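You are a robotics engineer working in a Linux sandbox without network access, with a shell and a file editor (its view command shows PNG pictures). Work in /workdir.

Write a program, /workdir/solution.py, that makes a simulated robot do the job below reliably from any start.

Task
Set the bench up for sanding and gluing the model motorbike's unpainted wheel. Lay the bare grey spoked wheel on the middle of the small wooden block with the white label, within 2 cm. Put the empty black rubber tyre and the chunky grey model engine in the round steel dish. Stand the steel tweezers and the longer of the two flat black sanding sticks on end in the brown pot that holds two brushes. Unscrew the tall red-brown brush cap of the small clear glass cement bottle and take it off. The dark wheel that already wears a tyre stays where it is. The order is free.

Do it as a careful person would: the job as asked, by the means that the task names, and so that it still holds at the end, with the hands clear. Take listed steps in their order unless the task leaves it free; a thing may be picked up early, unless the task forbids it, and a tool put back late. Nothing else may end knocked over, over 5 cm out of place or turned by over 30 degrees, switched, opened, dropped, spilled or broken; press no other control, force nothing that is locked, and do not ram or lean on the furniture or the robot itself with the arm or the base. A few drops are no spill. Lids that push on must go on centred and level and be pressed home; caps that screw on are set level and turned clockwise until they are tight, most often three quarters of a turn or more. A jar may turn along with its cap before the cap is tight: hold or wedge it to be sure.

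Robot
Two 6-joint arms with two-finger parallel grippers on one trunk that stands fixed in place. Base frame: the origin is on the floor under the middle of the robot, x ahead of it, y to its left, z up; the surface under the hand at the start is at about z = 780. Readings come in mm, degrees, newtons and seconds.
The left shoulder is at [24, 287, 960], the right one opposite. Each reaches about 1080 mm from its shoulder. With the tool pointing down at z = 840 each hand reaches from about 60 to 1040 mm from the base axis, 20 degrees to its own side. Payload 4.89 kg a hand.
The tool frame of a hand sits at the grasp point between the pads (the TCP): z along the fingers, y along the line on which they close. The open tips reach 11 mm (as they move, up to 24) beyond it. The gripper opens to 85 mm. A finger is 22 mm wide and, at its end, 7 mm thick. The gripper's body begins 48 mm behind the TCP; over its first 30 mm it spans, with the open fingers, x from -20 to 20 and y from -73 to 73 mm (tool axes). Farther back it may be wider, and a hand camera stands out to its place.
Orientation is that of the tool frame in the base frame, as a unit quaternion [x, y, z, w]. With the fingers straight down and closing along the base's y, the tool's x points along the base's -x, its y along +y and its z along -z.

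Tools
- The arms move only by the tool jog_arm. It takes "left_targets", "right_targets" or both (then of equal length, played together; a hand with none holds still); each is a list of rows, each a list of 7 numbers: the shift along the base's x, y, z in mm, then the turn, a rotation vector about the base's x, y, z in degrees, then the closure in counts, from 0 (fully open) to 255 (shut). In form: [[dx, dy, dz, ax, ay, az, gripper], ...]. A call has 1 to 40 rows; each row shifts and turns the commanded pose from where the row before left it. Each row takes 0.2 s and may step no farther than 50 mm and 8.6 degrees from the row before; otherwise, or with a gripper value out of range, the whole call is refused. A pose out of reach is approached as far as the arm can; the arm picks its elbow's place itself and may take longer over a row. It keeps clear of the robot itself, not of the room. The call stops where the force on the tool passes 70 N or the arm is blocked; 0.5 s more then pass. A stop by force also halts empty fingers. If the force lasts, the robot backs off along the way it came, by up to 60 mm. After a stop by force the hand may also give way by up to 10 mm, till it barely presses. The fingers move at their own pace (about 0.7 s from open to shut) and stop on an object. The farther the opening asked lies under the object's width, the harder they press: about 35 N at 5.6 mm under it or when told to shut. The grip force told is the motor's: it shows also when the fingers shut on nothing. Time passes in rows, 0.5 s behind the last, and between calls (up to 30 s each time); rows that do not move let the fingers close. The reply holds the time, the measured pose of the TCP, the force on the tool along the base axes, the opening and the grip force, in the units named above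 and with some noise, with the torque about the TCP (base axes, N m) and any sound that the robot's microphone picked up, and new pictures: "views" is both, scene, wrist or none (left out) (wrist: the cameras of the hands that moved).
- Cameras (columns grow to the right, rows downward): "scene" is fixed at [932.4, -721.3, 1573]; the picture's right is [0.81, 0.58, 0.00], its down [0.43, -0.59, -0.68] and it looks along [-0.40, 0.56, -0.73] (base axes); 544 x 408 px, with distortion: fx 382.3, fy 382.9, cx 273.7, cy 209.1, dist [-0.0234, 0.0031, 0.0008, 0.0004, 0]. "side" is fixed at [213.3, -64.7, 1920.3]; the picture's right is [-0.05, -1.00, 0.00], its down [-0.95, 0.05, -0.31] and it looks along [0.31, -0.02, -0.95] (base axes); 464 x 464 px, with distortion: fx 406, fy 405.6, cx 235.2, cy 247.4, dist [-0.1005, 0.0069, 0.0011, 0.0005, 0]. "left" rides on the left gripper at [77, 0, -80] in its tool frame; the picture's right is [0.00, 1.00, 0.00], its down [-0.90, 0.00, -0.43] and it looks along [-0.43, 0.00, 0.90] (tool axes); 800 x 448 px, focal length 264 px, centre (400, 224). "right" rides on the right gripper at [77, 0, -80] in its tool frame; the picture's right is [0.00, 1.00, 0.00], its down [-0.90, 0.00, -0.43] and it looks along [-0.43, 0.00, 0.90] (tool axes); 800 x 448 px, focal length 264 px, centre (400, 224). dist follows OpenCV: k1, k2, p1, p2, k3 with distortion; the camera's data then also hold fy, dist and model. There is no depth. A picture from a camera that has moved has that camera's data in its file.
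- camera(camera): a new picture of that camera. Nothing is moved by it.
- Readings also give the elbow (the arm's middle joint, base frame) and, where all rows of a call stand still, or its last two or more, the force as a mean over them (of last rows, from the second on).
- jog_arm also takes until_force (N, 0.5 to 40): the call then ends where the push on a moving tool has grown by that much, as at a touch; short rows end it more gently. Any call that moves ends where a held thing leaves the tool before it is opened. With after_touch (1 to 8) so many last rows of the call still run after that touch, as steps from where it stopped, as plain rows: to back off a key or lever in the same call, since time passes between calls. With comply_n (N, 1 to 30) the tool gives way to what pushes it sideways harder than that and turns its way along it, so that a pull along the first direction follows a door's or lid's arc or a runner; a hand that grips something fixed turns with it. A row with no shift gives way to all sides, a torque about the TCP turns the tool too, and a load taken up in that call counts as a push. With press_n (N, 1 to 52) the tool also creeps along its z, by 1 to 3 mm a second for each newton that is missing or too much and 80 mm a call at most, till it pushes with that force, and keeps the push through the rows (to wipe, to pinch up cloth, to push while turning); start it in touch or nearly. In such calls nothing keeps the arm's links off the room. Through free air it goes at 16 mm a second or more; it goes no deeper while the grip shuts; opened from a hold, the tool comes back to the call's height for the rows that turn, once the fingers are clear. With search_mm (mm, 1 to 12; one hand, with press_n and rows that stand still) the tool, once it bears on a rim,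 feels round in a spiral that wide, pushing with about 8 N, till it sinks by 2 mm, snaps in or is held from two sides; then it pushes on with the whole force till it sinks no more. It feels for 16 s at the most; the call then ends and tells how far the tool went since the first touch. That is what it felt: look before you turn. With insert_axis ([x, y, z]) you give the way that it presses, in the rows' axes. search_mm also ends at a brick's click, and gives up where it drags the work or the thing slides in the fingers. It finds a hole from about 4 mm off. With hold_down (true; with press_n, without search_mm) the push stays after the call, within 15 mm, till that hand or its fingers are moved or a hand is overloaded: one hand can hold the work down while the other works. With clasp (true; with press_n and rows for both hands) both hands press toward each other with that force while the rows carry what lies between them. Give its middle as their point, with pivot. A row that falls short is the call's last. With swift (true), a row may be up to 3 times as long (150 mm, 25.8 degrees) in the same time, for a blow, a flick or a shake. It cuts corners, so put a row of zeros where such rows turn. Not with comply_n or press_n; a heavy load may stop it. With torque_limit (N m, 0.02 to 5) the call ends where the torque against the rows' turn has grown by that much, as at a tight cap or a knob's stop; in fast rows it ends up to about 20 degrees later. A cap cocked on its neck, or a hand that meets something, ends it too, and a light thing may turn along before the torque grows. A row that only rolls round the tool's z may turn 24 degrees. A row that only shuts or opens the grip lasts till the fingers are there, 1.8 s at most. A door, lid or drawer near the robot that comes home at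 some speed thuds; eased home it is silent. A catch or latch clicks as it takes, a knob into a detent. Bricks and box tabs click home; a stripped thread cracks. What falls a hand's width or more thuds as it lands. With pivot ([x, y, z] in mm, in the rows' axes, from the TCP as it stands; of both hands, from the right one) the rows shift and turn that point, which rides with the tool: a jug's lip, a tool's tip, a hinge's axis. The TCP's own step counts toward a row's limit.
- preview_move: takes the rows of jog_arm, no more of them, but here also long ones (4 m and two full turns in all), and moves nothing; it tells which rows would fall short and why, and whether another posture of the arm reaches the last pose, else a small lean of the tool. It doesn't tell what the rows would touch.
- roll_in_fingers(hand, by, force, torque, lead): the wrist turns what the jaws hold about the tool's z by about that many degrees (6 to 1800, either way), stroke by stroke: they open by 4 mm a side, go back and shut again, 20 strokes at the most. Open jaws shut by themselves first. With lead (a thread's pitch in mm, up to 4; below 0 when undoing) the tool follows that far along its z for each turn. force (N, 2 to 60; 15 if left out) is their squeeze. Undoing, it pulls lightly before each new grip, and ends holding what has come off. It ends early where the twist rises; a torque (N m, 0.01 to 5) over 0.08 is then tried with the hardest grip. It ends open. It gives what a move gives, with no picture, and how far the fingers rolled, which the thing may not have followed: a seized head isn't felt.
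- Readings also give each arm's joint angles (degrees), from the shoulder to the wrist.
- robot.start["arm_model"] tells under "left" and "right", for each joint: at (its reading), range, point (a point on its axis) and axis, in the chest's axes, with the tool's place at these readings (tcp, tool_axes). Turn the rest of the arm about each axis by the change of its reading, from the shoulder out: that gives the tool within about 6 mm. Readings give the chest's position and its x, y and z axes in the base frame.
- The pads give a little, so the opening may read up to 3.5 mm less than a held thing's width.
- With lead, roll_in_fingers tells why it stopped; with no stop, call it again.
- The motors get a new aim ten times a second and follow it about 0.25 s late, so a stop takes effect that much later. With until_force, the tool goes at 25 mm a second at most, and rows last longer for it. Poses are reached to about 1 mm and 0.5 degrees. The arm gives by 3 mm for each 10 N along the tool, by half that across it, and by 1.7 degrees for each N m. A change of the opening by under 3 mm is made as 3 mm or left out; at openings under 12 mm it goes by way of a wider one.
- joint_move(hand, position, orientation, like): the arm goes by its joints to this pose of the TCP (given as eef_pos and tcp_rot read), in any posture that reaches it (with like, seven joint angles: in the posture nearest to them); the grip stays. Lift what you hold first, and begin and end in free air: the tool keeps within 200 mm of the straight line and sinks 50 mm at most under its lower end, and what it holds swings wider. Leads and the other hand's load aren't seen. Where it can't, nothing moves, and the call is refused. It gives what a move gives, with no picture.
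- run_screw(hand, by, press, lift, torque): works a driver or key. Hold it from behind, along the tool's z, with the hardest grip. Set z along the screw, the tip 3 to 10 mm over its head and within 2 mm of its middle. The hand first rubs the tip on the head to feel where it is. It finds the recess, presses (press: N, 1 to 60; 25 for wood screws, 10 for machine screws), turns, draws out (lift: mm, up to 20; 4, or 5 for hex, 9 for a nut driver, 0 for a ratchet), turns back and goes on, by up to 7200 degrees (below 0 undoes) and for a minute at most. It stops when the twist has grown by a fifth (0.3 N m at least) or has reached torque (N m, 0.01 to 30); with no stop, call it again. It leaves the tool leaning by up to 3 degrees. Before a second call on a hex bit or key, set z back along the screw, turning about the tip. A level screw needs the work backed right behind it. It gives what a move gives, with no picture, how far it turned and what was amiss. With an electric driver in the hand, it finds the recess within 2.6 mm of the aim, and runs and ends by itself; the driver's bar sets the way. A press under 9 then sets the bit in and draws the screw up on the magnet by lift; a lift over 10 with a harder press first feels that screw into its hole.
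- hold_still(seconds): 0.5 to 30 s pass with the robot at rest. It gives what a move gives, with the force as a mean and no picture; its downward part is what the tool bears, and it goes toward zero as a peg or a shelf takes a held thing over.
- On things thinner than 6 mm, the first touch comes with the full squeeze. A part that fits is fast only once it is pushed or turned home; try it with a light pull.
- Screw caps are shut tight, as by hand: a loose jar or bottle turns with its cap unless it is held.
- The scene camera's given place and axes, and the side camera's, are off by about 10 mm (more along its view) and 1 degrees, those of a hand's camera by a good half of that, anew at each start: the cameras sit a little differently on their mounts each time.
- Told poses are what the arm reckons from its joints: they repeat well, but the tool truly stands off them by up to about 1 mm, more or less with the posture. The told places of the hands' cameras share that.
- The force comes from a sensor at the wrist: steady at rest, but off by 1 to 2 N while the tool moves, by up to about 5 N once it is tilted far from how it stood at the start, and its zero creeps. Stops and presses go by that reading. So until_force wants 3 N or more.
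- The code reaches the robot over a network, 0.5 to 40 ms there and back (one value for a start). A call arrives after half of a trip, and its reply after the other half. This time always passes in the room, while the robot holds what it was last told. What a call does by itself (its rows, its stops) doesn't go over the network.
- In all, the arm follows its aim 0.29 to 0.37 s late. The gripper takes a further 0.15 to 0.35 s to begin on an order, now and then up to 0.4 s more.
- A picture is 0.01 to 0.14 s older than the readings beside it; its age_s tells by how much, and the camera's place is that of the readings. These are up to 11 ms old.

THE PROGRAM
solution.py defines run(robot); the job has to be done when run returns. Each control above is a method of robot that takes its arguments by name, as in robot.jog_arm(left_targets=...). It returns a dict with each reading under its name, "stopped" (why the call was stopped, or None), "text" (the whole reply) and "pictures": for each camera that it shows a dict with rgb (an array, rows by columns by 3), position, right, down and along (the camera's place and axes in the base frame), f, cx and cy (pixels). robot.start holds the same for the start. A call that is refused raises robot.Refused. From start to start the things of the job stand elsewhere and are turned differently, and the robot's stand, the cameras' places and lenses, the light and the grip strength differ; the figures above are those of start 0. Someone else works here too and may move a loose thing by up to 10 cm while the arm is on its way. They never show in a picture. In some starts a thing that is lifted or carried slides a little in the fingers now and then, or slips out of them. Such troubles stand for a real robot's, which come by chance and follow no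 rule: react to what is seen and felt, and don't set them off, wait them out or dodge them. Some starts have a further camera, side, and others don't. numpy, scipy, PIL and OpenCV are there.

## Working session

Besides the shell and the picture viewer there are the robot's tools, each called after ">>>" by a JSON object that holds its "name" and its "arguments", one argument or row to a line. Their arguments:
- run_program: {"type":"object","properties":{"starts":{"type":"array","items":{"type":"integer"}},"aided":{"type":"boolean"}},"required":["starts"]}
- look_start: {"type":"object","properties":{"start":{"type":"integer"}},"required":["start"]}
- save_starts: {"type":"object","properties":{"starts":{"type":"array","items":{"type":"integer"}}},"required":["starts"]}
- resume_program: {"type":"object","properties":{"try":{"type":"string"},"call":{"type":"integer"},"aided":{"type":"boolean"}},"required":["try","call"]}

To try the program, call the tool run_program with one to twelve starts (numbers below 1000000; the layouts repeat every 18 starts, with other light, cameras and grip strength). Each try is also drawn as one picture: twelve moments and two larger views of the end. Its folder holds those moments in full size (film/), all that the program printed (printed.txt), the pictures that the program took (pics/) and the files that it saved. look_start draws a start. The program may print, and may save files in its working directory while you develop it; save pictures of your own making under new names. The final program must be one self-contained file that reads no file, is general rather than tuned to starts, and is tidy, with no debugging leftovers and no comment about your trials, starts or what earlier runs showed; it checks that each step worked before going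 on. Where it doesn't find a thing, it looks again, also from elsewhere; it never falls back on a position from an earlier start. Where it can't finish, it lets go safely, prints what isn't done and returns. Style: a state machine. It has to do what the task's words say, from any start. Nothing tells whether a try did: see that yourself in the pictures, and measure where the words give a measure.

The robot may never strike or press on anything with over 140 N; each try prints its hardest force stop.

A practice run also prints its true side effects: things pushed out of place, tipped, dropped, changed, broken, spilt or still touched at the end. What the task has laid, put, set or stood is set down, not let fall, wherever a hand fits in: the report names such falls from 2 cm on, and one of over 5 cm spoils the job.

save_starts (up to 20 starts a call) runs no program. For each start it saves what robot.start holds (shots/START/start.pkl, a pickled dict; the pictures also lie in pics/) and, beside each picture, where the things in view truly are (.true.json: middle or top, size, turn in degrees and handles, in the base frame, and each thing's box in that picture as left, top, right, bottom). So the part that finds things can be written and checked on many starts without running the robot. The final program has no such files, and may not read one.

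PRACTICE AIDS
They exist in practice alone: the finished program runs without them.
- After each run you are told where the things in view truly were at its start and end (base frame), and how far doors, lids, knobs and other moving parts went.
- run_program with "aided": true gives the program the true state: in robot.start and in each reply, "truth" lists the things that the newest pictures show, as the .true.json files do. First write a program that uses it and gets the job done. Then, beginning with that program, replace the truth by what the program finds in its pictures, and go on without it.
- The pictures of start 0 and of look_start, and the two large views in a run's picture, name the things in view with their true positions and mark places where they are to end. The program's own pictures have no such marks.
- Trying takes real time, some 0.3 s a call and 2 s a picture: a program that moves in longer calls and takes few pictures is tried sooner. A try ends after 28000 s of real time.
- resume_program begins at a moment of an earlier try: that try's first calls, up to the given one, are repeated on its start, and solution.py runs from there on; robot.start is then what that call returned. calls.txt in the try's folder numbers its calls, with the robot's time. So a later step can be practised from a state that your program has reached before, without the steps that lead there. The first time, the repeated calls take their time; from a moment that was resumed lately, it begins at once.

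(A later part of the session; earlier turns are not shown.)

View /workdir/view/all_scene0.png

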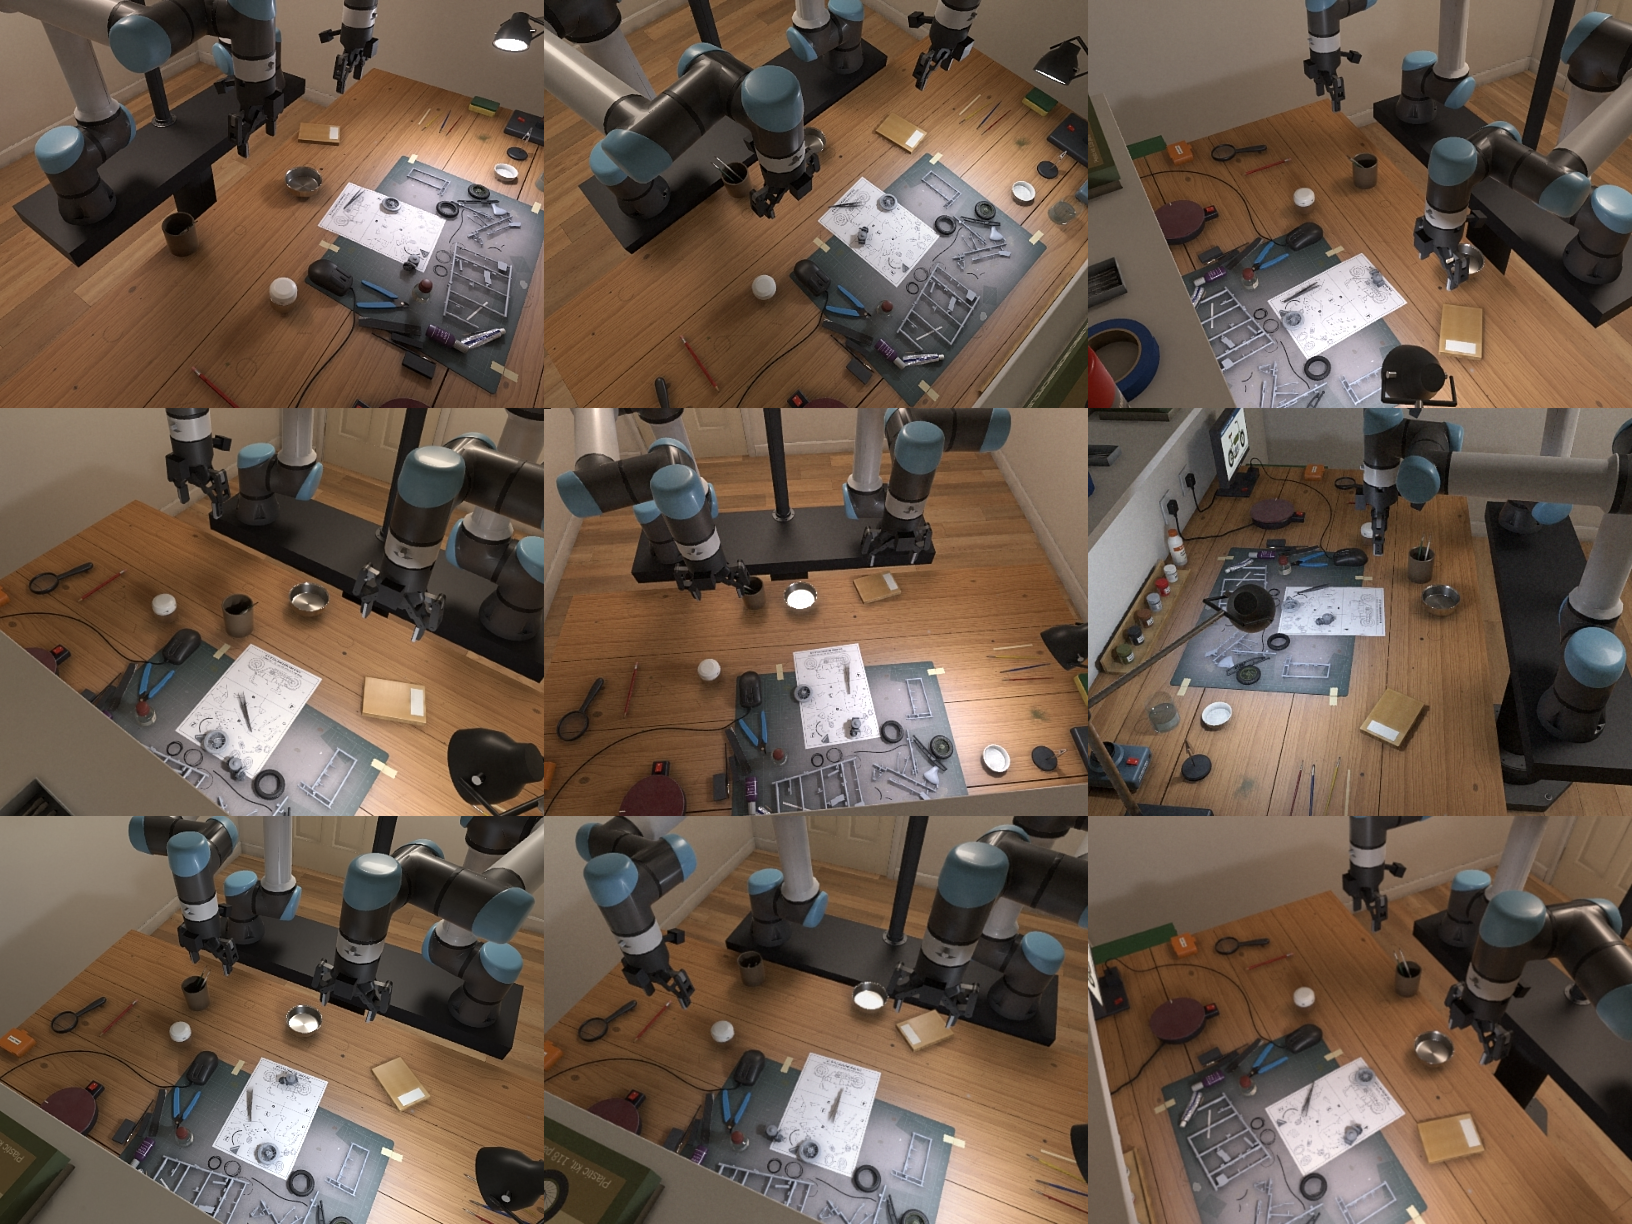

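View /workdir/view/all_w0.png

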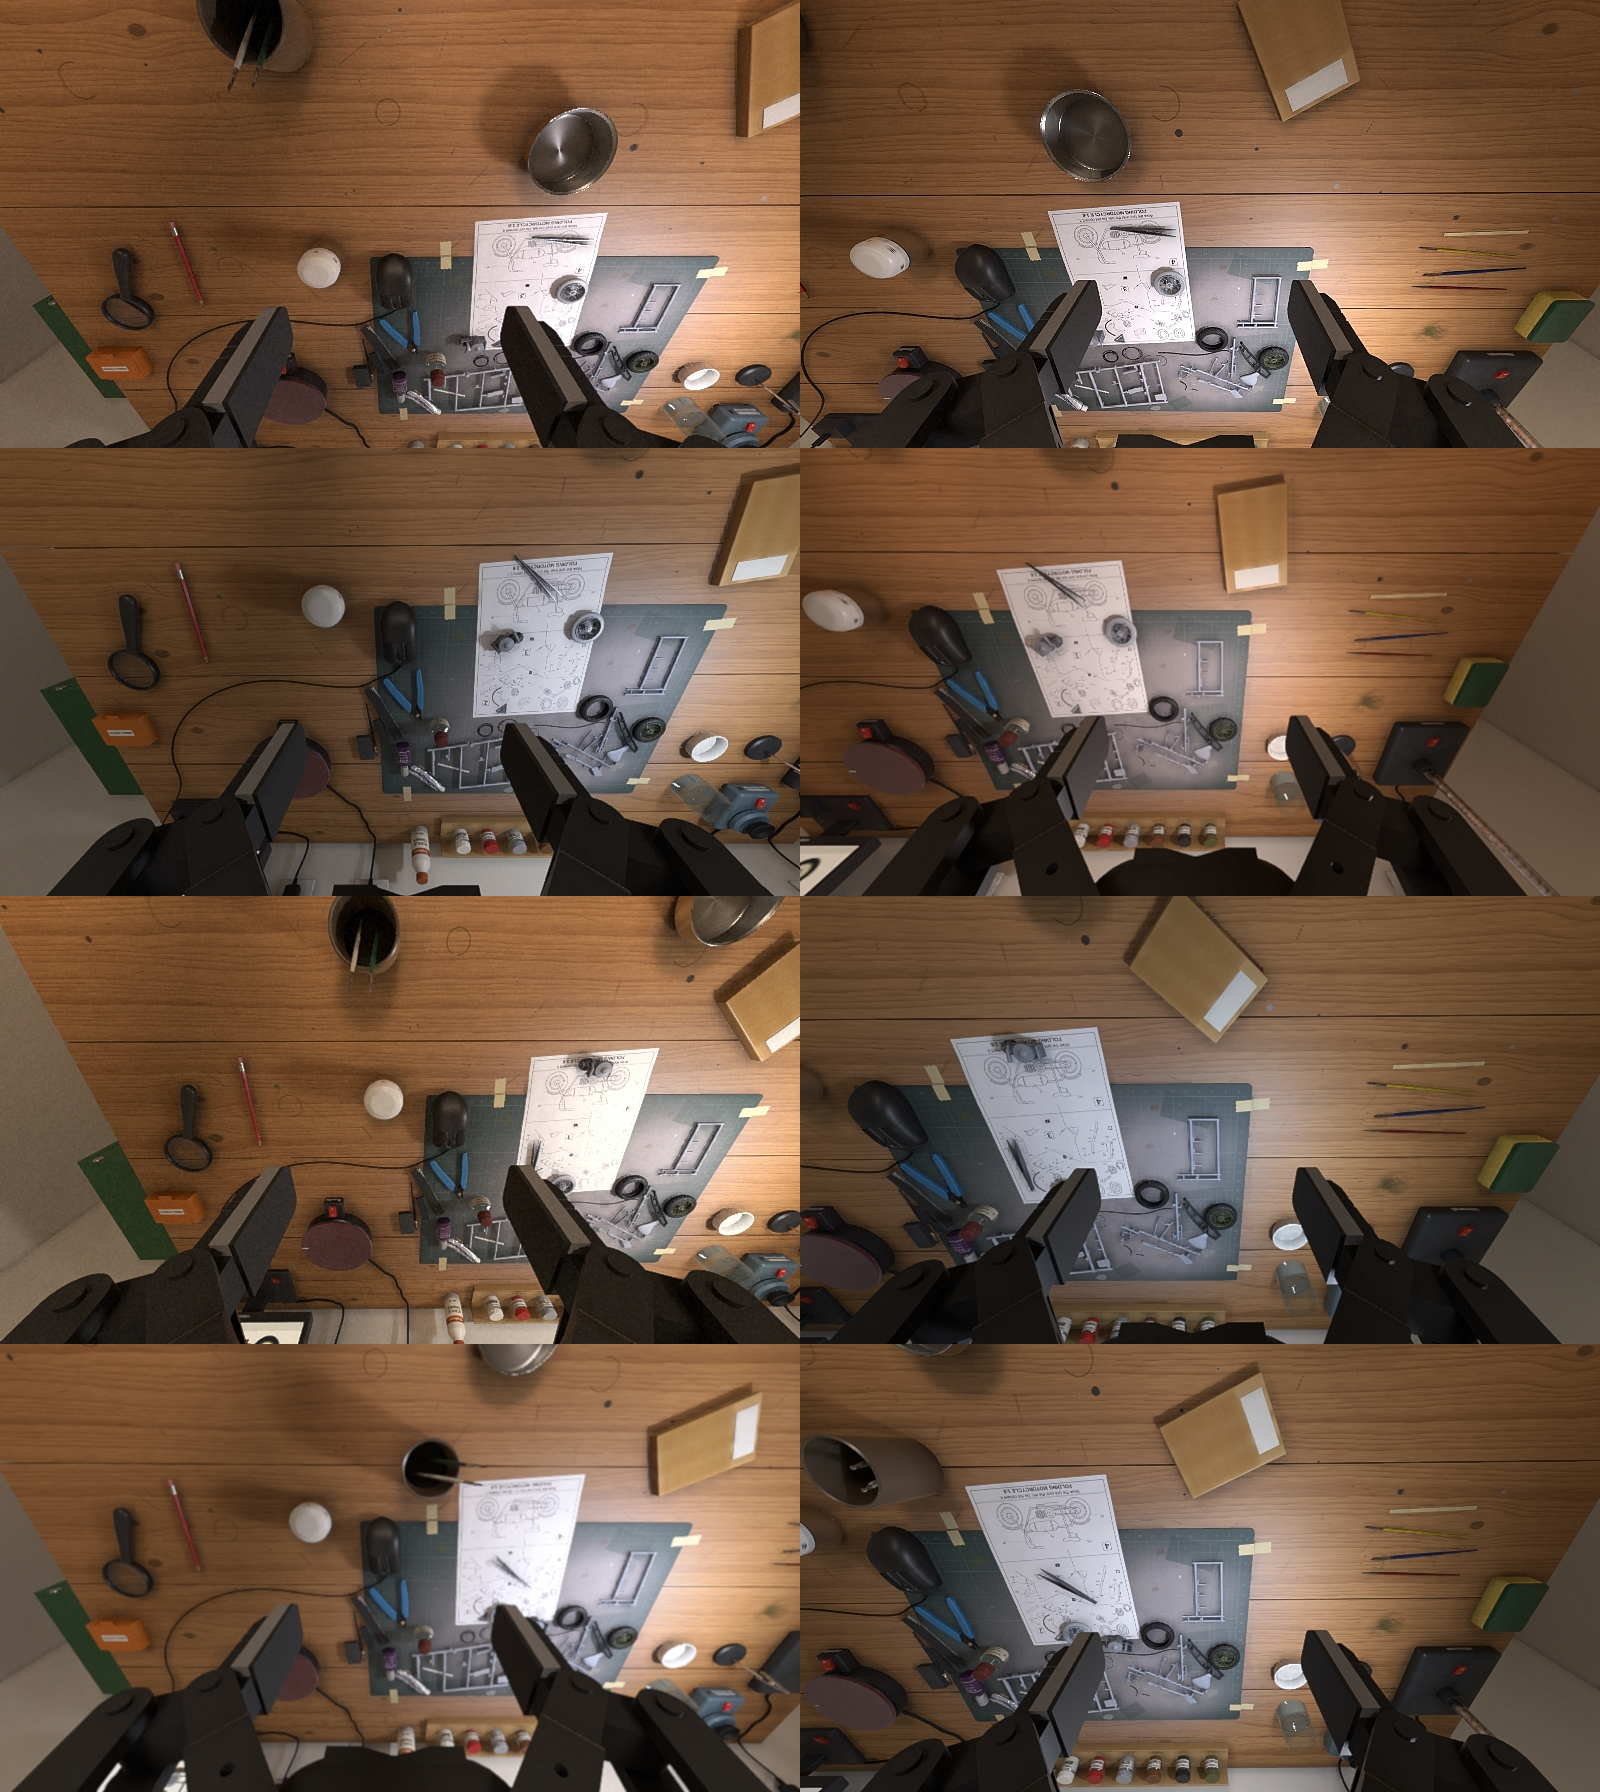

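```bash
cd /workdir; mkdir -p dev; cat > dev/base.py <<'E'
import numpy as np, cv2, pickle, os, sys, time
from scipy.spatial.transform import Rotation as Rot

def tool_frame(yaw, tilt=0.0):
    """yaw 0, tilt 0: fingers down, camera on the robot's side. tilt>0: fingers lean forward (away from the camera side)."""
    return (Rot.from_euler('z', yaw, degrees=True) * Rot.from_euler('y', -tilt, degrees=True)).as_matrix() @ np.diag([-1., 1., -1.])

class Bot:
    def __init__(s, robot):
        s.r = robot; s.last = robot.start; s.grip = {'left': 0, 'right': 0}; s.n = 0
    def pose(s, h):
        return np.array(s.last[h + '_eef_pos'], float), Rot.from_quat(s.last[h + '_tcp_rot']).as_matrix()
    def rows(s, h, p, R, grip, step=45., turn=8.):
        p0, R0 = s.pose(h)
        d = np.asarray(p, float) - p0; a = Rot.from_matrix(R @ R0.T).as_rotvec(degrees=True)
        n = int(max(1, np.ceil(np.linalg.norm(d) / step), np.ceil(np.linalg.norm(a) / turn)))
        return [[*map(float, d / n), *map(float, a / n), int(grip)]] * n
    def move(s, h, p, R=None, grip=None, step=45., turn=8., **kw):
        if R is None: R = s.pose(h)[1]
        if grip is not None: s.grip[h] = grip
        rows = s.rows(h, p, R, s.grip[h], step, turn)
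        while rows:
            s.last = s.r.jog_arm(**{h + '_targets': rows[:40]}, **kw); rows = rows[40:]
            if s.last['stopped']: print('STOPPED', s.last['stopped']); break
        q, Q = s.pose(h)
        print(h, 'to', np.round(p), 'err', np.round(q - p, 1), round(np.degrees(Rot.from_matrix(Q @ R.T).magnitude()), 1), 'F', s.last[h + '_wrist_force'], 'open', s.last[h + '_opening'], 'J', s.last[h + '_joint angles'])
        return s.last
    def close(s, h, grip):
        s.grip[h] = grip
        s.last = s.r.jog_arm(**{h + '_targets': [[0, 0, 0, 0, 0, 0, int(grip)]]})
        print(h, 'grip', grip, 'open', s.last[h + '_opening'], s.last[h + '_grip_force'], 'F', s.last[h + '_wrist_force'])
        return s.last
    def snap(s, cam, name=None):
        r = s.r.camera(camera=cam); s.n += 1
        pic = r['pictures'][cam]
        pickle.dump(dict(pic=pic, reply={k: v for k, v in s.last.items() if k != 'pictures'}), open(f'{s.n:02d}_{name or cam}.pkl', 'wb'))
        return pic
def truth(r):
    return {t['name']: t for t in r['truth']}
E
cat > dev/e1.py <<'E'
def run(robot):
    b = Bot(robot)
    print(os.getcwd(), os.path.exists('/workdir/dev/base.py'), [m for m in dir(robot) if not m.startswith('_')])
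    T = truth(robot.start)
    print(T.keys())
    bot = np.array(T['glass cement bottle']['centre']); st = np.array(T['broad sanding stick']['centre'])
    r = robot.camera(camera='right'); print({k: v for k, v in r.items() if k not in ('pictures', 'truth')})
    b.move('right', [st[0], st[1] + 20, 960], tool_frame(0)); b.snap('right')
    b.move('right', [st[0], st[1], 880], tool_frame(0)); b.snap('right')
    b.move('right', [bot[0] - 60, bot[1], 880], tool_frame(0, 30)); b.snap('right')
    b.move('right', [bot[0] - 60, bot[1], 1000], tool_frame(0, 0))
    pot = np.array(T['brush pot']['centre'])
    b.move('right', [pot[0] + 50, pot[1], 1000], tool_frame(0)); b.snap('right')
    b.move('right', [pot[0] -60, pot[1], 950], tool_frame(0,20)); b.snap('right')
    b.move('right', [500, -350, 1050], tool_frame(0))
    for n in ('grey spoked wheel', 'grey model engine', 'steel tweezers', 'black rubber tyre', 'steel parts dish'):
        p = np.array(T[n]['centre'])
        b.move('left', [p[0] + 30, p[1], 880], tool_frame(0)); b.snap('left')
    b.move('left', [p[0] - 60, p[1], 880], tool_frame(0, 30)); b.snap('left')
    b.snap('scene')
E
cat dev/base.py dev/e1.py > solution.py
```

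```text
(no output)
```

>>> {"name": "run_program", "arguments": {
  "starts": [0],
  "aided": true
}}

```text
start 0: the program ran to its end; ended at 26 s after 26 calls; force stops 0; side effects: none; picture: runs/002_start0/film.png
truly, at the start (base frame, mm): grey spoked wheel middle [750.0, 96.0, 791.0], turned -97.0 degrees; wooden display base middle [403.0, 269.0, 789.0], turned 118.0 degrees; black rubber tyre middle [887.0, 172.0, 790.0]; dish top [504.0, 10.0, 794.0], turned -150.0 degrees; grey model engine middle [880.0, -68.0, 796.0], turned 93.0 degrees; steel tweezers middle [646.0, 59.0, 785.0], turned 85.0 degrees; brush pot middle [369.0, -353.0, 822.0], turned 3.0 degrees; broad sanding stick middle [902.0, -250.0, 785.0], turned -154.0 degrees; glass cement bottle middle [929.0, -138.0, 806.0], turned -94.0 degrees; green paint brush middle [385.0, -341.0, 848.0], turned 94.0 degrees; steel parts dish middle [504.0, 10.0, 801.0], turned -150.0 degrees; white paint brush middle [386.0, -363.0, 848.0], turned 93.0 degrees; tweezer leg middle [652.0, 51.0, 785.0], turned to -0.0 degrees (shut 0.0, open 6.0); timer dial middle [675.0, -335.0, 828.0], turned to 0.0 degrees (shut 0.0, open 355.0); kitchen timer middle [675.0, -335.0, 797.0], turned -90.0 degrees; black computer mouse middle [730.0, -219.0, 801.0], turned -87.0 degrees
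truly, at the end (base frame, mm): grey spoked wheel middle [750.0, 96.0, 791.0], turned -97.0 degrees; wooden display base middle [403.0, 269.0, 789.0], turned 118.0 degrees; black rubber tyre middle [887.0, 172.0, 790.0]; dish top [504.0, 10.0, 794.0], turned -150.0 degrees; grey model engine middle [880.0, -68.0, 796.0], turned 93.0 degrees; steel tweezers middle [646.0, 59.0, 785.0], turned 85.0 degrees; brush pot middle [369.0, -353.0, 822.0], turned 3.0 degrees; broad sanding stick middle [902.0, -250.0, 785.0], turned -154.0 degrees; glass cement bottle middle [929.0, -138.0, 806.0], turned -94.0 degrees; steel parts dish middle [504.0, 10.0, 801.0], turned -150.0 degrees; tweezer leg middle [652.0, 51.0, 785.0], turned to -0.0 degrees (shut 0.0, open 6.0); white paint brush middle [386.0, -363.0, 848.0], turned 93.0 degrees; green paint brush middle [385.0, -341.0, 848.0], turned 94.0 degrees; timer dial middle [675.0, -335.0, 828.0], turned to 0.0 degrees (shut 0.0, open 355.0); kitchen timer middle [675.0, -335.0, 797.0], turned -90.0 degrees; instruction sheet middle [757.0, 25.0, 783.0], its own corners [[602.0, 118.0, 780.0], [617.0, -89.0, 780.0], [911.0, -68.0, 783.0], [896.0, 139.0, 784.0]], 100% lying open
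truly, parts that move: tweezer leg turns from 0 (shut) to 6 (open) degrees: -0 at the start, -0 to -0 on the way, -0 at the end; timer dial turns from 0 (shut) to 355 (open) degrees: 0 at the start, 0 to 0 on the way, 0 at the end; nipper handle turns from 0 (shut) to 18 (open) degrees: -0 at the start, -0 to -0 on the way, -0 at the end; left mouse button turns from 0 (shut) to 2 (open) degrees: -0 at the start, -0 to -0 on the way, -0 at the end; scroll wheel turns from 0 (shut) to 360 (open) degrees: 0 at the start, 0 to 0 on the way, 0 at the end; right mouse button turns from 0 (shut) to 2 (open) degrees: -0 at the start, -0 to -0 on the way, -0 at the end
/workdir/runs/002_start0 True ['Refused', 'start']
dict_keys(['grey spoked wheel', 'wooden display base', 'black rubber tyre', 'dish', 'grey model engine', 'steel tweezers', 'brush pot', 'broad sanding stick', 'glass cement bottle', 'green paint brush', 'steel parts dish', 'white paint brush', 'tweezer leg', 'timer dial', 'kitchen timer', 'black computer mouse'])
{'stopped': None, 'text': 'taken', 'taken': ''}
right to [ 902. -230.  960.] err [0.  0.3 0.6] 0.2 F [0.1, -0.2, -0.1] open 85.1 J [3.8, 58.4, 0.0, 28.7, 87.0, 90.1, 3.9]
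right to [ 902. -250.  880.] err [ 0.   0.2 -0.4] 0.3 F [-0.1, 0.3, 0.0] open 85.1 J [2.4, 58.1, 0.0, 41.2, 99.4, 89.8, 2.4]
right to [ 869. -138.  880.] err [-0.3 -0.8 -0.2] 0.2 F [1.0, 0.2, -1.9] open 85.1 J [11.9, 47.2, 0.0, 74.9, 151.6, 96.1, 10.4]
right to [ 869. -138. 1000.] err [0.4 0.  0.6] 0.4 F [-0.5, 0.0, -0.3] open 85.1 J [10.2, 56.9, 0.0, 25.7, 83.0, 90.0, 10.3]
right to [ 419. -353. 1000.] err [ 0.7  0.7 -1.8] 0.2 F [-0.1, -0.3, 0.1] open 85.1 J [-10.7, -17.9, 0.0, 126.3, 108.3, 90.1, -10.6]
right to [ 309. -353.  950.] err [0.2 0.5 0.3] 0.2 F [0.2, 0.5, -1.4] open 85.1 J [-26.2, -59.3, 0.0, 153.6, 112.2, 81.4, -24.8]
right to [ 500 -350 1050] err [ 0.1 -0.5 -0.9] 0.4 F [-0.5, 0.1, 0.0] open 85.1 J [-8.6, -7.6, 0.0, 110.8, 103.0, 90.0, -8.8]
left to [780.  96. 880.] err [-0.3  0.6 -0.5] 0.3 F [-0.5, 0.6, 0.1] open 85.1 J [14.4, 46.5, 0.0, 62.9, 109.3, 90.0, 14.4]
left to [910. -68. 880.] err [-45.6  57.   -0.8] 0.4 F [-0.5, 1.1, -0.7] open 85.1 J [19.7, 77.9, 0.0, 1.5, 79.8, 90.0, 19.8]
left to [676.  59. 880.] err [-0.6  0.4  1.1] 0.4 F [0.0, 0.8, 0.4] open 85.1 J [19.5, 36.2, 0.0, 81.3, 117.9, 89.9, 19.6]
left to [917. 172. 880.] err [ 0.  -0.4 -0.4] 0.5 F [0.1, 1.3, 0.2] open 85.1 J [7.6, 67.4, 0.0, 22.7, 89.6, 90.2, 7.6]
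left to [534.  10. 880.] err [ 0.2 -0.2 -0.5] 0.5 F [-0.3, 0.3, -0.3] open 85.1 J [28.7, 26.3, 0.0, 97.8, 124.2, 90.4, 28.8]
left to [444.  10. 880.] err [0.  0.4 0.3] 0.4 F [-0.2, -0.4, -1.1] open 85.1 J [41.2, 18.9, 0.0, 123.6, 165.8, 109.0, 37.1]
```

```bash
cd /workdir; ls runs/002_start0 runs/002_start0/pics | head -60; cat runs/002_start0/calls.txt | head -8; python3 - <<'E'
import pickle,glob,cv2,numpy as np
fs=sorted(glob.glob('runs/002_start0/*.pkl'))
ims=[pickle.load(open(f,'rb'))['pic']['rgb'][:,:,::-1] for f in fs]
def up(im,box,k): return cv2.resize(im[box[1]:box[3],box[0]:box[2]],None,fx=k,fy=k,interpolation=cv2.INTER_CUBIC)
cv2.imwrite('view/a.png',np.vstack([up(ims[1],(200,60,600,330),3),up(ims[2],(200,130,600,360),3)]))
cv2.imwrite('view/b.png',np.vstack([np.hstack([up(ims[i],(250,30,550,300),1.6) for i in r]) for r in ((3,4,5),(7,8,9),(10,6,0))]))
E
```

```text
runs/002_start0:
01_right.pkl
02_right.pkl
03_right.pkl
04_right.pkl
05_right.pkl
06_left.pkl
07_left.pkl
08_left.pkl
09_left.pkl
10_left.pkl
11_left.pkl
12_scene.pkl
calls.txt
film
film.png
pics
printed.txt
solution.py

runs/002_start0/pics:
000_left.json
000_left.png
000_right.json
000_right.png
000_scene.json
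000_scene.png
000_side.json
000_side.png
001_right.json
001_right.png
003_right.json
003_right.png
005_right.json
005_right.png
008_right.json
008_right.png
011_right.json
011_right.png
014_right.json
014_right.png
017_left.json
017_left.png
020_left.json
020_left.png
022_left.json
022_left.png
024_left.json
024_left.png
027_left.json
027_left.png
029_left.json
029_left.png
030_scene.json
030_scene.png
1 0.1 s camera
2 2.8 s jog_arm
3 2.9 s camera
4 4.0 s jog_arm
5 4.0 s camera
6 5.7 s jog_arm
7 5.8 s camera
8 7.3 s jog_arm
```

View /workdir/view/a.png

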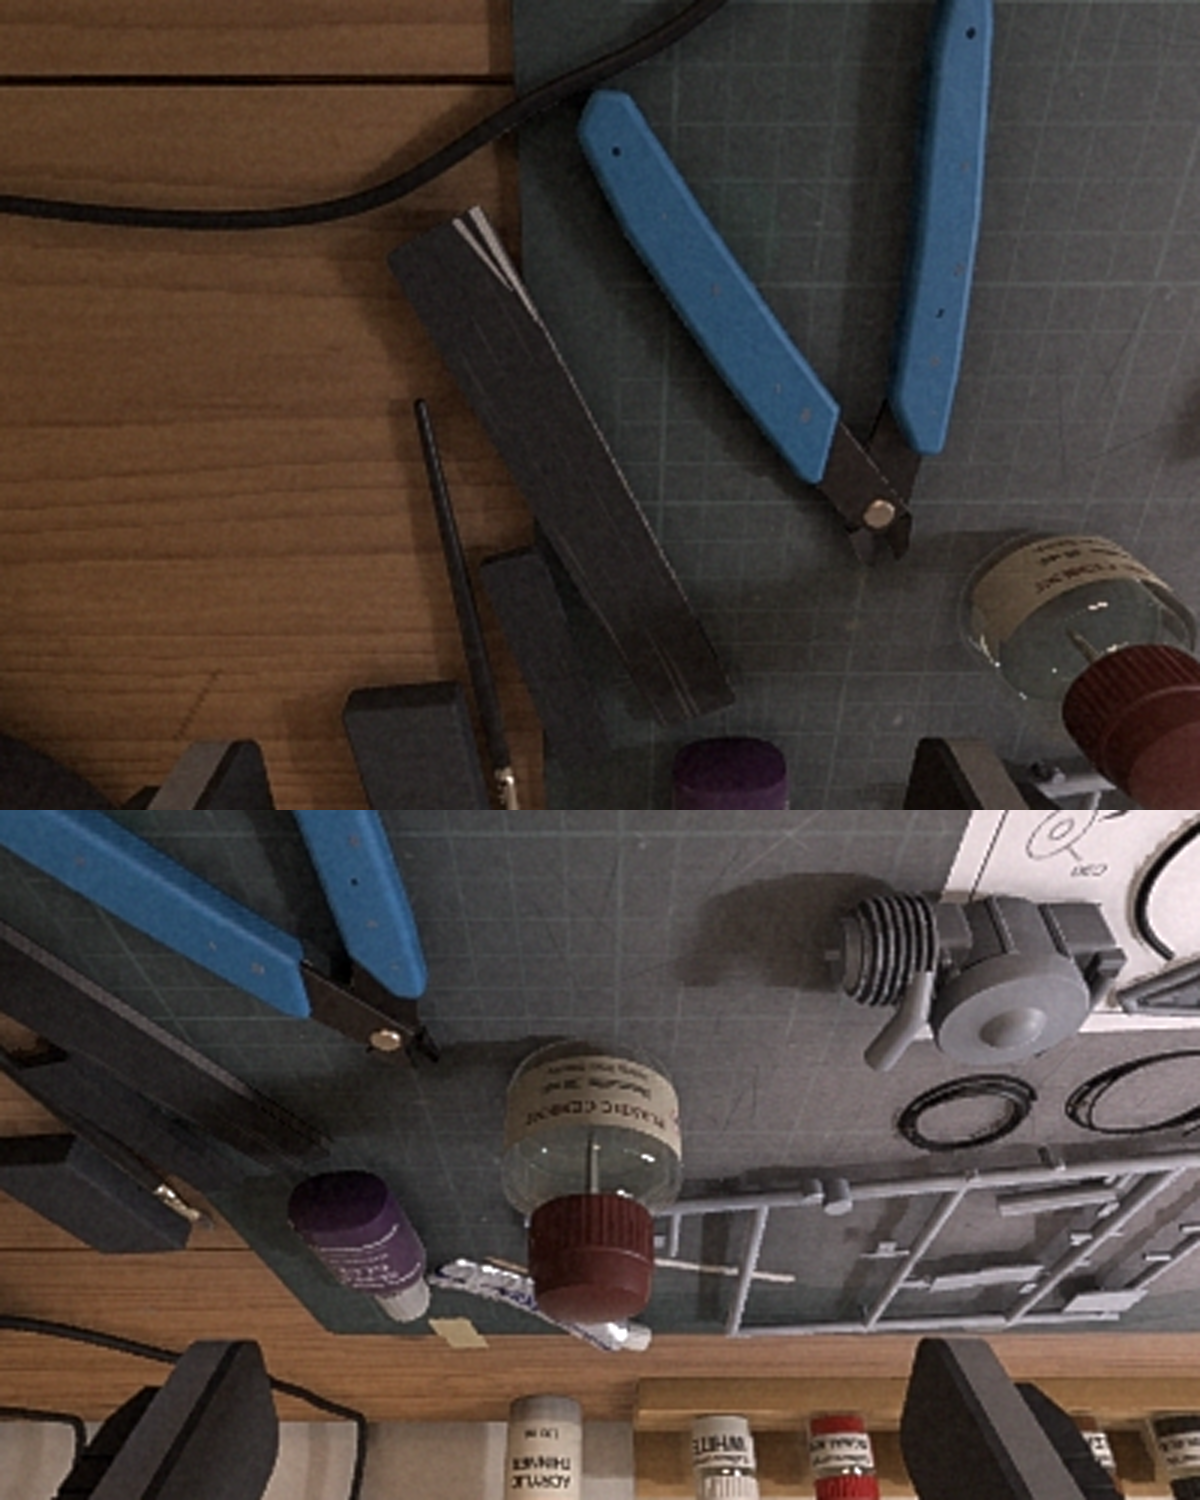

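View /workdir/view/b.png

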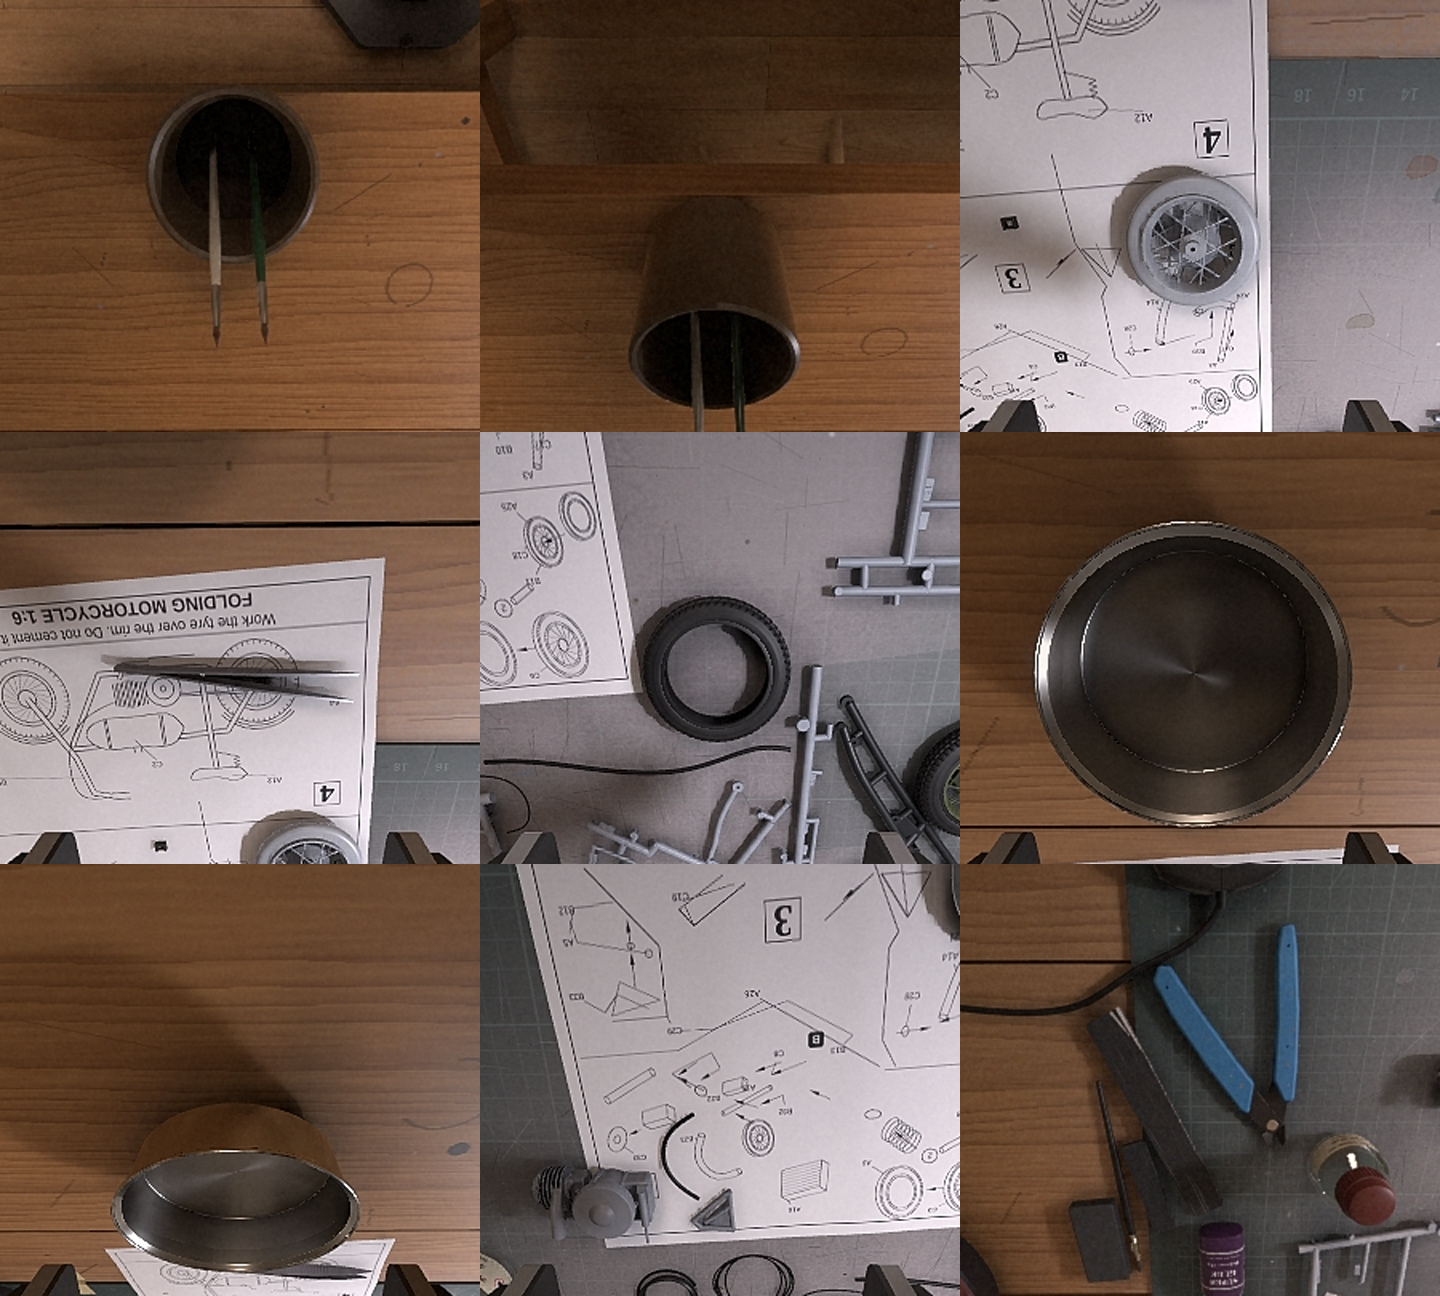

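```bash
cd /workdir; cat > dev/e2.py <<'E'
def run(robot):
    b = Bot(robot)
    T = truth(robot.start)
    bot = np.array(T['glass cement bottle']['centre'])
    b.move('left', [450, 350, 1050], tool_frame(0))
    for p, y, t in (([700, 0, 980], 0, 0), ([650, -50, 950], 50, -20), ([680, 60, 950], -50, 15), ([600, -60, 930], 0, 25), ([700, -80, 950], 90, 0)):
        b.move('right', p, tool_frame(y, t)); b.snap('right', 'calR')
    # bottle views
    for y in (0, 50, 100):
        d = np.array([np.cos(np.radians(y)), np.sin(np.radians(y)), 0])
        b.move('right', bot * [1, 1, 0] - 80 * d + [0, 0, 950], tool_frame(y, 35))
        b.move('right', bot * [1, 1, 0] - 70 * d + [0, 0, 880], tool_frame(y, 40)); b.snap('right', 'bottle')
        b.move('right', bot * [1, 1, 0] - 80 * d + [0, 0, 950], tool_frame(y, 35))
    b.move('right', [450, -150, 900], tool_frame(0))
    for g in (0, 50, 100, 150, 200, 255):
        b.move('right', [450, -150, 815], tool_frame(0), g); b.close('right', g); b.snap('right', 'open')
        r = b.move('right', [450, -150, 780], step=3, until_force=4)
        print('touch', r['right_opening'], r['right_eef_pos'], r['right_wrist_force'])
        r = robot.hold_still(seconds=0.5); b.last = r
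        print('  rest', r['right_eef_pos'], r['right_wrist_force'])
    print(r['text'])
    b.move('right', [450, -150, 900], tool_frame(0), 0)
    b.move('right', [450, -350, 1050], tool_frame(0), 0)
    for p, y, t in (([700, 50, 980], 0, 0), ([650, 100, 950], -50, -20), ([680, 0, 950], 50, 15), ([600, 60, 930], 0, 25), ([700, 120, 950], -90, 0)):
        b.move('left', p, tool_frame(y, t)); b.snap('left', 'calL')
    b.move('left', [500, 200, 1000], tool_frame(0))
    b.move('right', [500, -40, 1130], tool_frame(90, 64.5)); b.snap('right', 'hand')
    b.move('left', [500, 200, 1000], tool_frame(-90)); b.snap('right', 'hand')
    b.close('left', 130); b.snap('right', 'hand')
    b.close('left', 255); b.snap('right', 'hand')
    b.move('left', [500, 200, 1000], tool_frame(90), 180); b.snap('right', 'hand')
    b.snap('scene')
E
cat dev/base.py dev/e2.py > solution.py
```

```text
(no output)
```

>>> {"name": "run_program", "arguments": {
  "starts": [3],
  "aided": true
}}

```text
start 3: the program ran to its end; ended at 95 s after 78 calls; force stops 0; side effects: none; picture: runs/003_start3/film.png
truly, at the start (base frame, mm): grey spoked wheel middle [780.0, 26.0, 791.0], turned -75.0 degrees; wooden display base middle [461.0, 285.0, 789.0], turned -155.0 degrees; black rubber tyre middle [787.0, 172.0, 790.0]; dish top [320.0, -42.0, 794.0], turned -100.0 degrees; grey model engine middle [797.0, 103.0, 796.0], turned -96.0 degrees; steel tweezers middle [686.0, 26.0, 788.0], turned -128.0 degrees; brush pot middle [490.0, -149.0, 822.0], turned 87.0 degrees; broad sanding stick middle [802.0, -250.0, 785.0], turned -154.0 degrees; glass cement bottle middle [829.0, -138.0, 806.0], turned -94.0 degrees; lamp head middle [740.0, 468.0, 1173.0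], turned to 0.0 degrees (shut -25.0, open 45.0); white paint brush middle [502.0, -133.0, 848.0], turned 177.0 degrees; green paint brush middle [480.0, -132.0, 848.0], turned 178.0 degrees; narrow sprue middle [698.0, 257.0, 787.0], turned -90.0 degrees; timer dial middle [575.0, -335.0, 828.0], turned to 0.0 degrees (shut 0.0, open 355.0); left mouse button middle [653.0, -200.0, 810.0], turned to -0.0 degrees (shut 0.0, open 2.0); right mouse button middle [656.0, -235.0, 810.0], turned to -0.0 degrees (shut 0.0, open 2.0)
truly, at the end (base frame, mm): grey spoked wheel middle [780.0, 26.0, 791.0], turned -75.0 degrees; wooden display base middle [461.0, 285.0, 789.0], turned -155.0 degrees; black rubber tyre middle [787.0, 172.0, 790.0]; dish top [320.0, -42.0, 794.0], turned -100.0 degrees; grey model engine middle [797.0, 103.0, 796.0], turned -96.0 degrees; steel tweezers middle [686.0, 26.0, 788.0], turned -128.0 degrees; brush pot middle [508.0, -150.0, 822.0], turned 88.0 degrees; broad sanding stick middle [802.0, -250.0, 785.0], turned -154.0 degrees; glass cement bottle middle [829.0, -138.0, 806.0], turned -94.0 degrees; narrow sprue middle [698.0, 257.0, 787.0], turned -90.0 degrees; green paint brush middle [500.0, -133.0, 847.0], turned -175.0 degrees; white paint brush middle [512.0, -133.0, 846.0], turned 174.0 degrees; instruction sheet middle [657.0, 25.0, 783.0], its own corners [[502.0, 118.0, 780.0], [517.0, -89.0, 780.0], [811.0, -68.0, 783.0], [796.0, 139.0, 783.0]], 100% lying open; tweezer leg middle [686.0, 36.0, 788.0], turned to -0.0 degrees (shut 0.0, open 6.0); steel parts dish middle [320.0, -42.0, 801.0], turned -100.0 degrees; left mouse button middle [653.0, -200.0, 810.0], turned to -0.0 degrees (shut 0.0, open 2.0)
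truly, parts that move: lamp head turns from -25 (shut) to 45 (open) degrees: 0 at the start, 0 to 0 on the way, 0 at the end; timer dial turns from 0 (shut) to 355 (open) degrees: 0 at the start, 0 to 0 on the way, 0 at the end; left mouse button turns from 0 (shut) to 2 (open) degrees: -0 at the start, -0 to -0 on the way, -0 at the end; right mouse button turns from 0 (shut) to 2 (open) degrees: -0 at the start, -0 to -0 on the way, -0 at the end; tweezer leg turns from 0 (shut) to 6 (open) degrees: -0 at the start, -0 to -0 on the way, -0 at the end; nipper handle turns from 0 (shut) to 18 (open) degrees: -0 at the start, -0 to -0 on the way, -0 at the end; scroll wheel turns from 0 (shut) to 360 (open) degrees: 0 at the start, 0 to 0 on the way, 0 at the end
d pose now lies on the row's line, as far along as the tool got
right to [ 450 -150  780] err [ 0.3 -0.2 24. ] 0.0 F [0.3, 0.9, 0.3] open 0.0 J [18.3, 17.5, 0.0, 127.0, 144.5, 90.0, 18.6]
touch 0.0 [450.3, -150.2, 804.0] [0.3, 0.9, 0.3]
  rest [450.2, -150.2, 804.0] [0.0, 0.4, 0.1]
t: 58.9
left_eef_pos: [449.7, 349.4, 1050.3]
left_tcp_rot: [0.001, 1.0, 0.0, 0.001]
left_wrist_force: [-0.2, 0.3, 0.5]
left_mean force: [-0.34, 0.32, 0.53]
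left_torque: [-0.04, -0.03, 0.0]
left_opening: 85.2
left_grip_force: 0.2
left_joint angles: [-9.5, -15.2, 0.0, 116.7, 101.5, 90.0, -9.6]
left_elbow: [-49.2, 395.0, 1370.1]
right_eef_pos: [450.2, -150.2, 804.0]
right_tcp_rot: [0.003, 1.0, 0.0, 0.0]
right_wrist_force: [0.0, 0.4, 0.1]
right_mean force: [0.31, 0.62, -0.02]
right_torque: [-0.07, 0.0, 0.02]
right_opening: 0.0
right_grip_force: 36.2
right_joint angles: [18.3, 17.5, 0.0, 127.0, 144.5, 90.0, 18.6]
right_elbow: [179.1, -373.0, 1365.0]
chest position: [-0.0, 0.1, 960.0]
chest axes: [[1.0, 0.0, 0.0], [0.0, 1.0, 0.0], [0.0, 0.0, 1.0]]
right to [ 450 -150  900] err [-0.4  0.4  0. ] 0.4 F [0.2, 0.8, -0.3] open 85.2 J [18.5, 6.3, 0.0, 121.5, 127.5, 90.2, 18.6]
right to [ 450 -350 1050] err [ 0.4 -0.3 -0.4] 0.3 F [-0.1, 0.0, -1.1] open 85.2 J [-9.8, -15.2, 0.0, 116.7, 101.5, 89.6, -9.8]
left to [700  50 980] err [-0.3 -0.1  0.6] 0.2 F [-0.4, 0.6, -0.1] open 85.2 J [19.6, 35.0, 0.0, 67.5, 102.6, 90.0, 19.6]
left to [650 100 950] err [ 0.   0.3 -0.8] 0.4 F [-1.2, 1.3, -0.4] open 85.2 J [20.5, 37.9, 0.0, 65.2, 85.2, 99.7, -27.7]
left to [680   0 950] err [-0.4 -0.8  0.6] 0.4 F [-1.2, 0.3, -0.3] open 85.2 J [28.6, 37.8, 0.0, 69.5, 110.0, 104.8, 78.4]
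left to [600  60 930] err [-0.8  0.3  0.8] 0.5 F [0.2, -1.3, -0.2] open 85.2 J [25.8, 21.0, 0.0, 108.0, 152.0, 100.6, 23.1]
left to [700 120 950] err [ 0.7  0.5 -0.8] 0.3 F [-0.6, -0.4, -0.1] open 85.2 J [14.2, 32.0, 0.0, 77.2, 108.9, 90.1, -75.6]
left to [ 500  200 1000] err [ 0.7 -0.7 -0.2] 0.1 F [-0.6, 0.1, 0.3] open 85.2 J [10.9, 1.2, 0.0, 110.2, 111.5, 90.0, 11.0]
right to [ 500  -40 1130] err [ 0.7 -0.5  0. ] 0.2 F [-1.4, -0.4, -0.7] open 85.2 J [3.5, -0.8, 0.0, 115.2, 121.2, 25.8, -82.4]
left to [ 500  200 1000] err [-1.   0.   0.5] 0.2 F [-0.1, -0.1, -0.2] open 85.2 J [10.7, 1.0, 0.0, 110.3, 111.3, 89.9, -79.2]
left grip 130 open 42.3 0.0 F [0.0, 0.2, -0.1]
left grip 255 open 0.0 35.5 F [-0.6, 0.1, -0.3]
left to [ 500  200 1000] err [1.  0.5 0. ] 0.3 F [0.3, -0.3, -0.4] open 24.8 J [10.6, 1.1, 0.0, 110.4, 111.7, 89.9, 100.7]
```

```bash
cd /workdir; grep -E "touch|rest|STOP|grip" runs/003_start3/printed.txt | cut -c1-260 | head -30; python3 - <<'E'
import pickle,glob,cv2,numpy as np
fs=sorted(glob.glob('runs/003_start3/*hand.pkl'))
ims=[pickle.load(open(f,'rb'))['pic']['rgb'][:,:,::-1] for f in fs]
def up(im,box,k): return cv2.resize(im[box[1]:box[3],box[0]:box[2]],None,fx=k,fy=k,interpolation=cv2.INTER_CUBIC)
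g=lambda im:(255*(im/255.)**0.6).astype(np.uint8)
cv2.imwrite('view/a.png',g(np.hstack([up(ims[i],(300,0,500,448),2) for i in (0,1,3,4)])))
E
```

```text
right grip 0 open 85.7 0.8 F [-1.6, -0.6, 8.8]
STOPPED stopped in row 2 (right hand): the force on the tool changed by as much as was asked; the commanded pose now lies on the row's line, as far along as the tool got
touch 85.2 [450.0, -149.1, 818.2] [-2.6, 0.4, 2.3]
  rest [450.2, -149.2, 818.3] [-1.9, 0.6, 0.9]
right grip 50 open 71.2 8.1 F [-5.9, 1.1, 16.2]
STOPPED stopped in row 2 (right hand): the force on the tool changed by as much as was asked; the commanded pose now lies on the row's line, as far along as the tool got
touch 68.9 [449.4, -150.1, 821.4] [-2.8, 1.1, 3.4]
  rest [449.9, -150.5, 820.6] [-0.2, 0.3, 0.0]
right grip 100 open 52.0 0.3 F [-1.2, 0.4, -0.5]
STOPPED stopped in row 3 (right hand): the force on the tool changed by as much as was asked; the commanded pose now lies on the row's line, as far along as the tool got
touch 52.0 [449.7, -150.3, 813.2] [-0.2, -0.1, -0.1]
  rest [449.6, -150.3, 813.2] [-0.2, -0.1, -0.1]
right grip 150 open 34.9 0.5 F [-1.1, -0.4, 0.1]
STOPPED stopped in row 6 (right hand): the force on the tool changed by as much as was asked; the commanded pose now lies on the row's line, as far along as the tool got
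touch 34.9 [449.9, -149.6, 803.1] [0.3, -0.1, -0.2]
  rest [449.9, -149.6, 803.1] [-0.2, -0.4, -0.4]
right grip 200 open 18.9 0.2 F [0.3, 0.4, -0.6]
STOPPED stopped in row 6 (right hand): the force on the tool changed by as much as was asked; the commanded pose now lies on the row's line, as far along as the tool got
touch 18.9 [450.1, -150.4, 804.2] [0.0, 0.1, 0.9]
  rest [450.1, -150.4, 804.2] [0.3, 0.4, 0.3]
right grip 255 open 0.0 36.7 F [0.9, 0.5, -0.8]
STOPPED stopped in row 6 (right hand): the force on the tool changed by as much as was asked; the commanded pose now lies on the row's line, as far along as the tool got
touch 0.0 [450.3, -150.2, 804.0] [0.3, 0.9, 0.3]
  rest [450.2, -150.2, 804.0] [0.0, 0.4, 0.1]
left_grip_force: 0.2
right_grip_force: 36.2
left grip 130 open 42.3 0.0 F [0.0, 0.2, -0.1]
left grip 255 open 0.0 35.5 F [-0.6, 0.1, -0.3]
```

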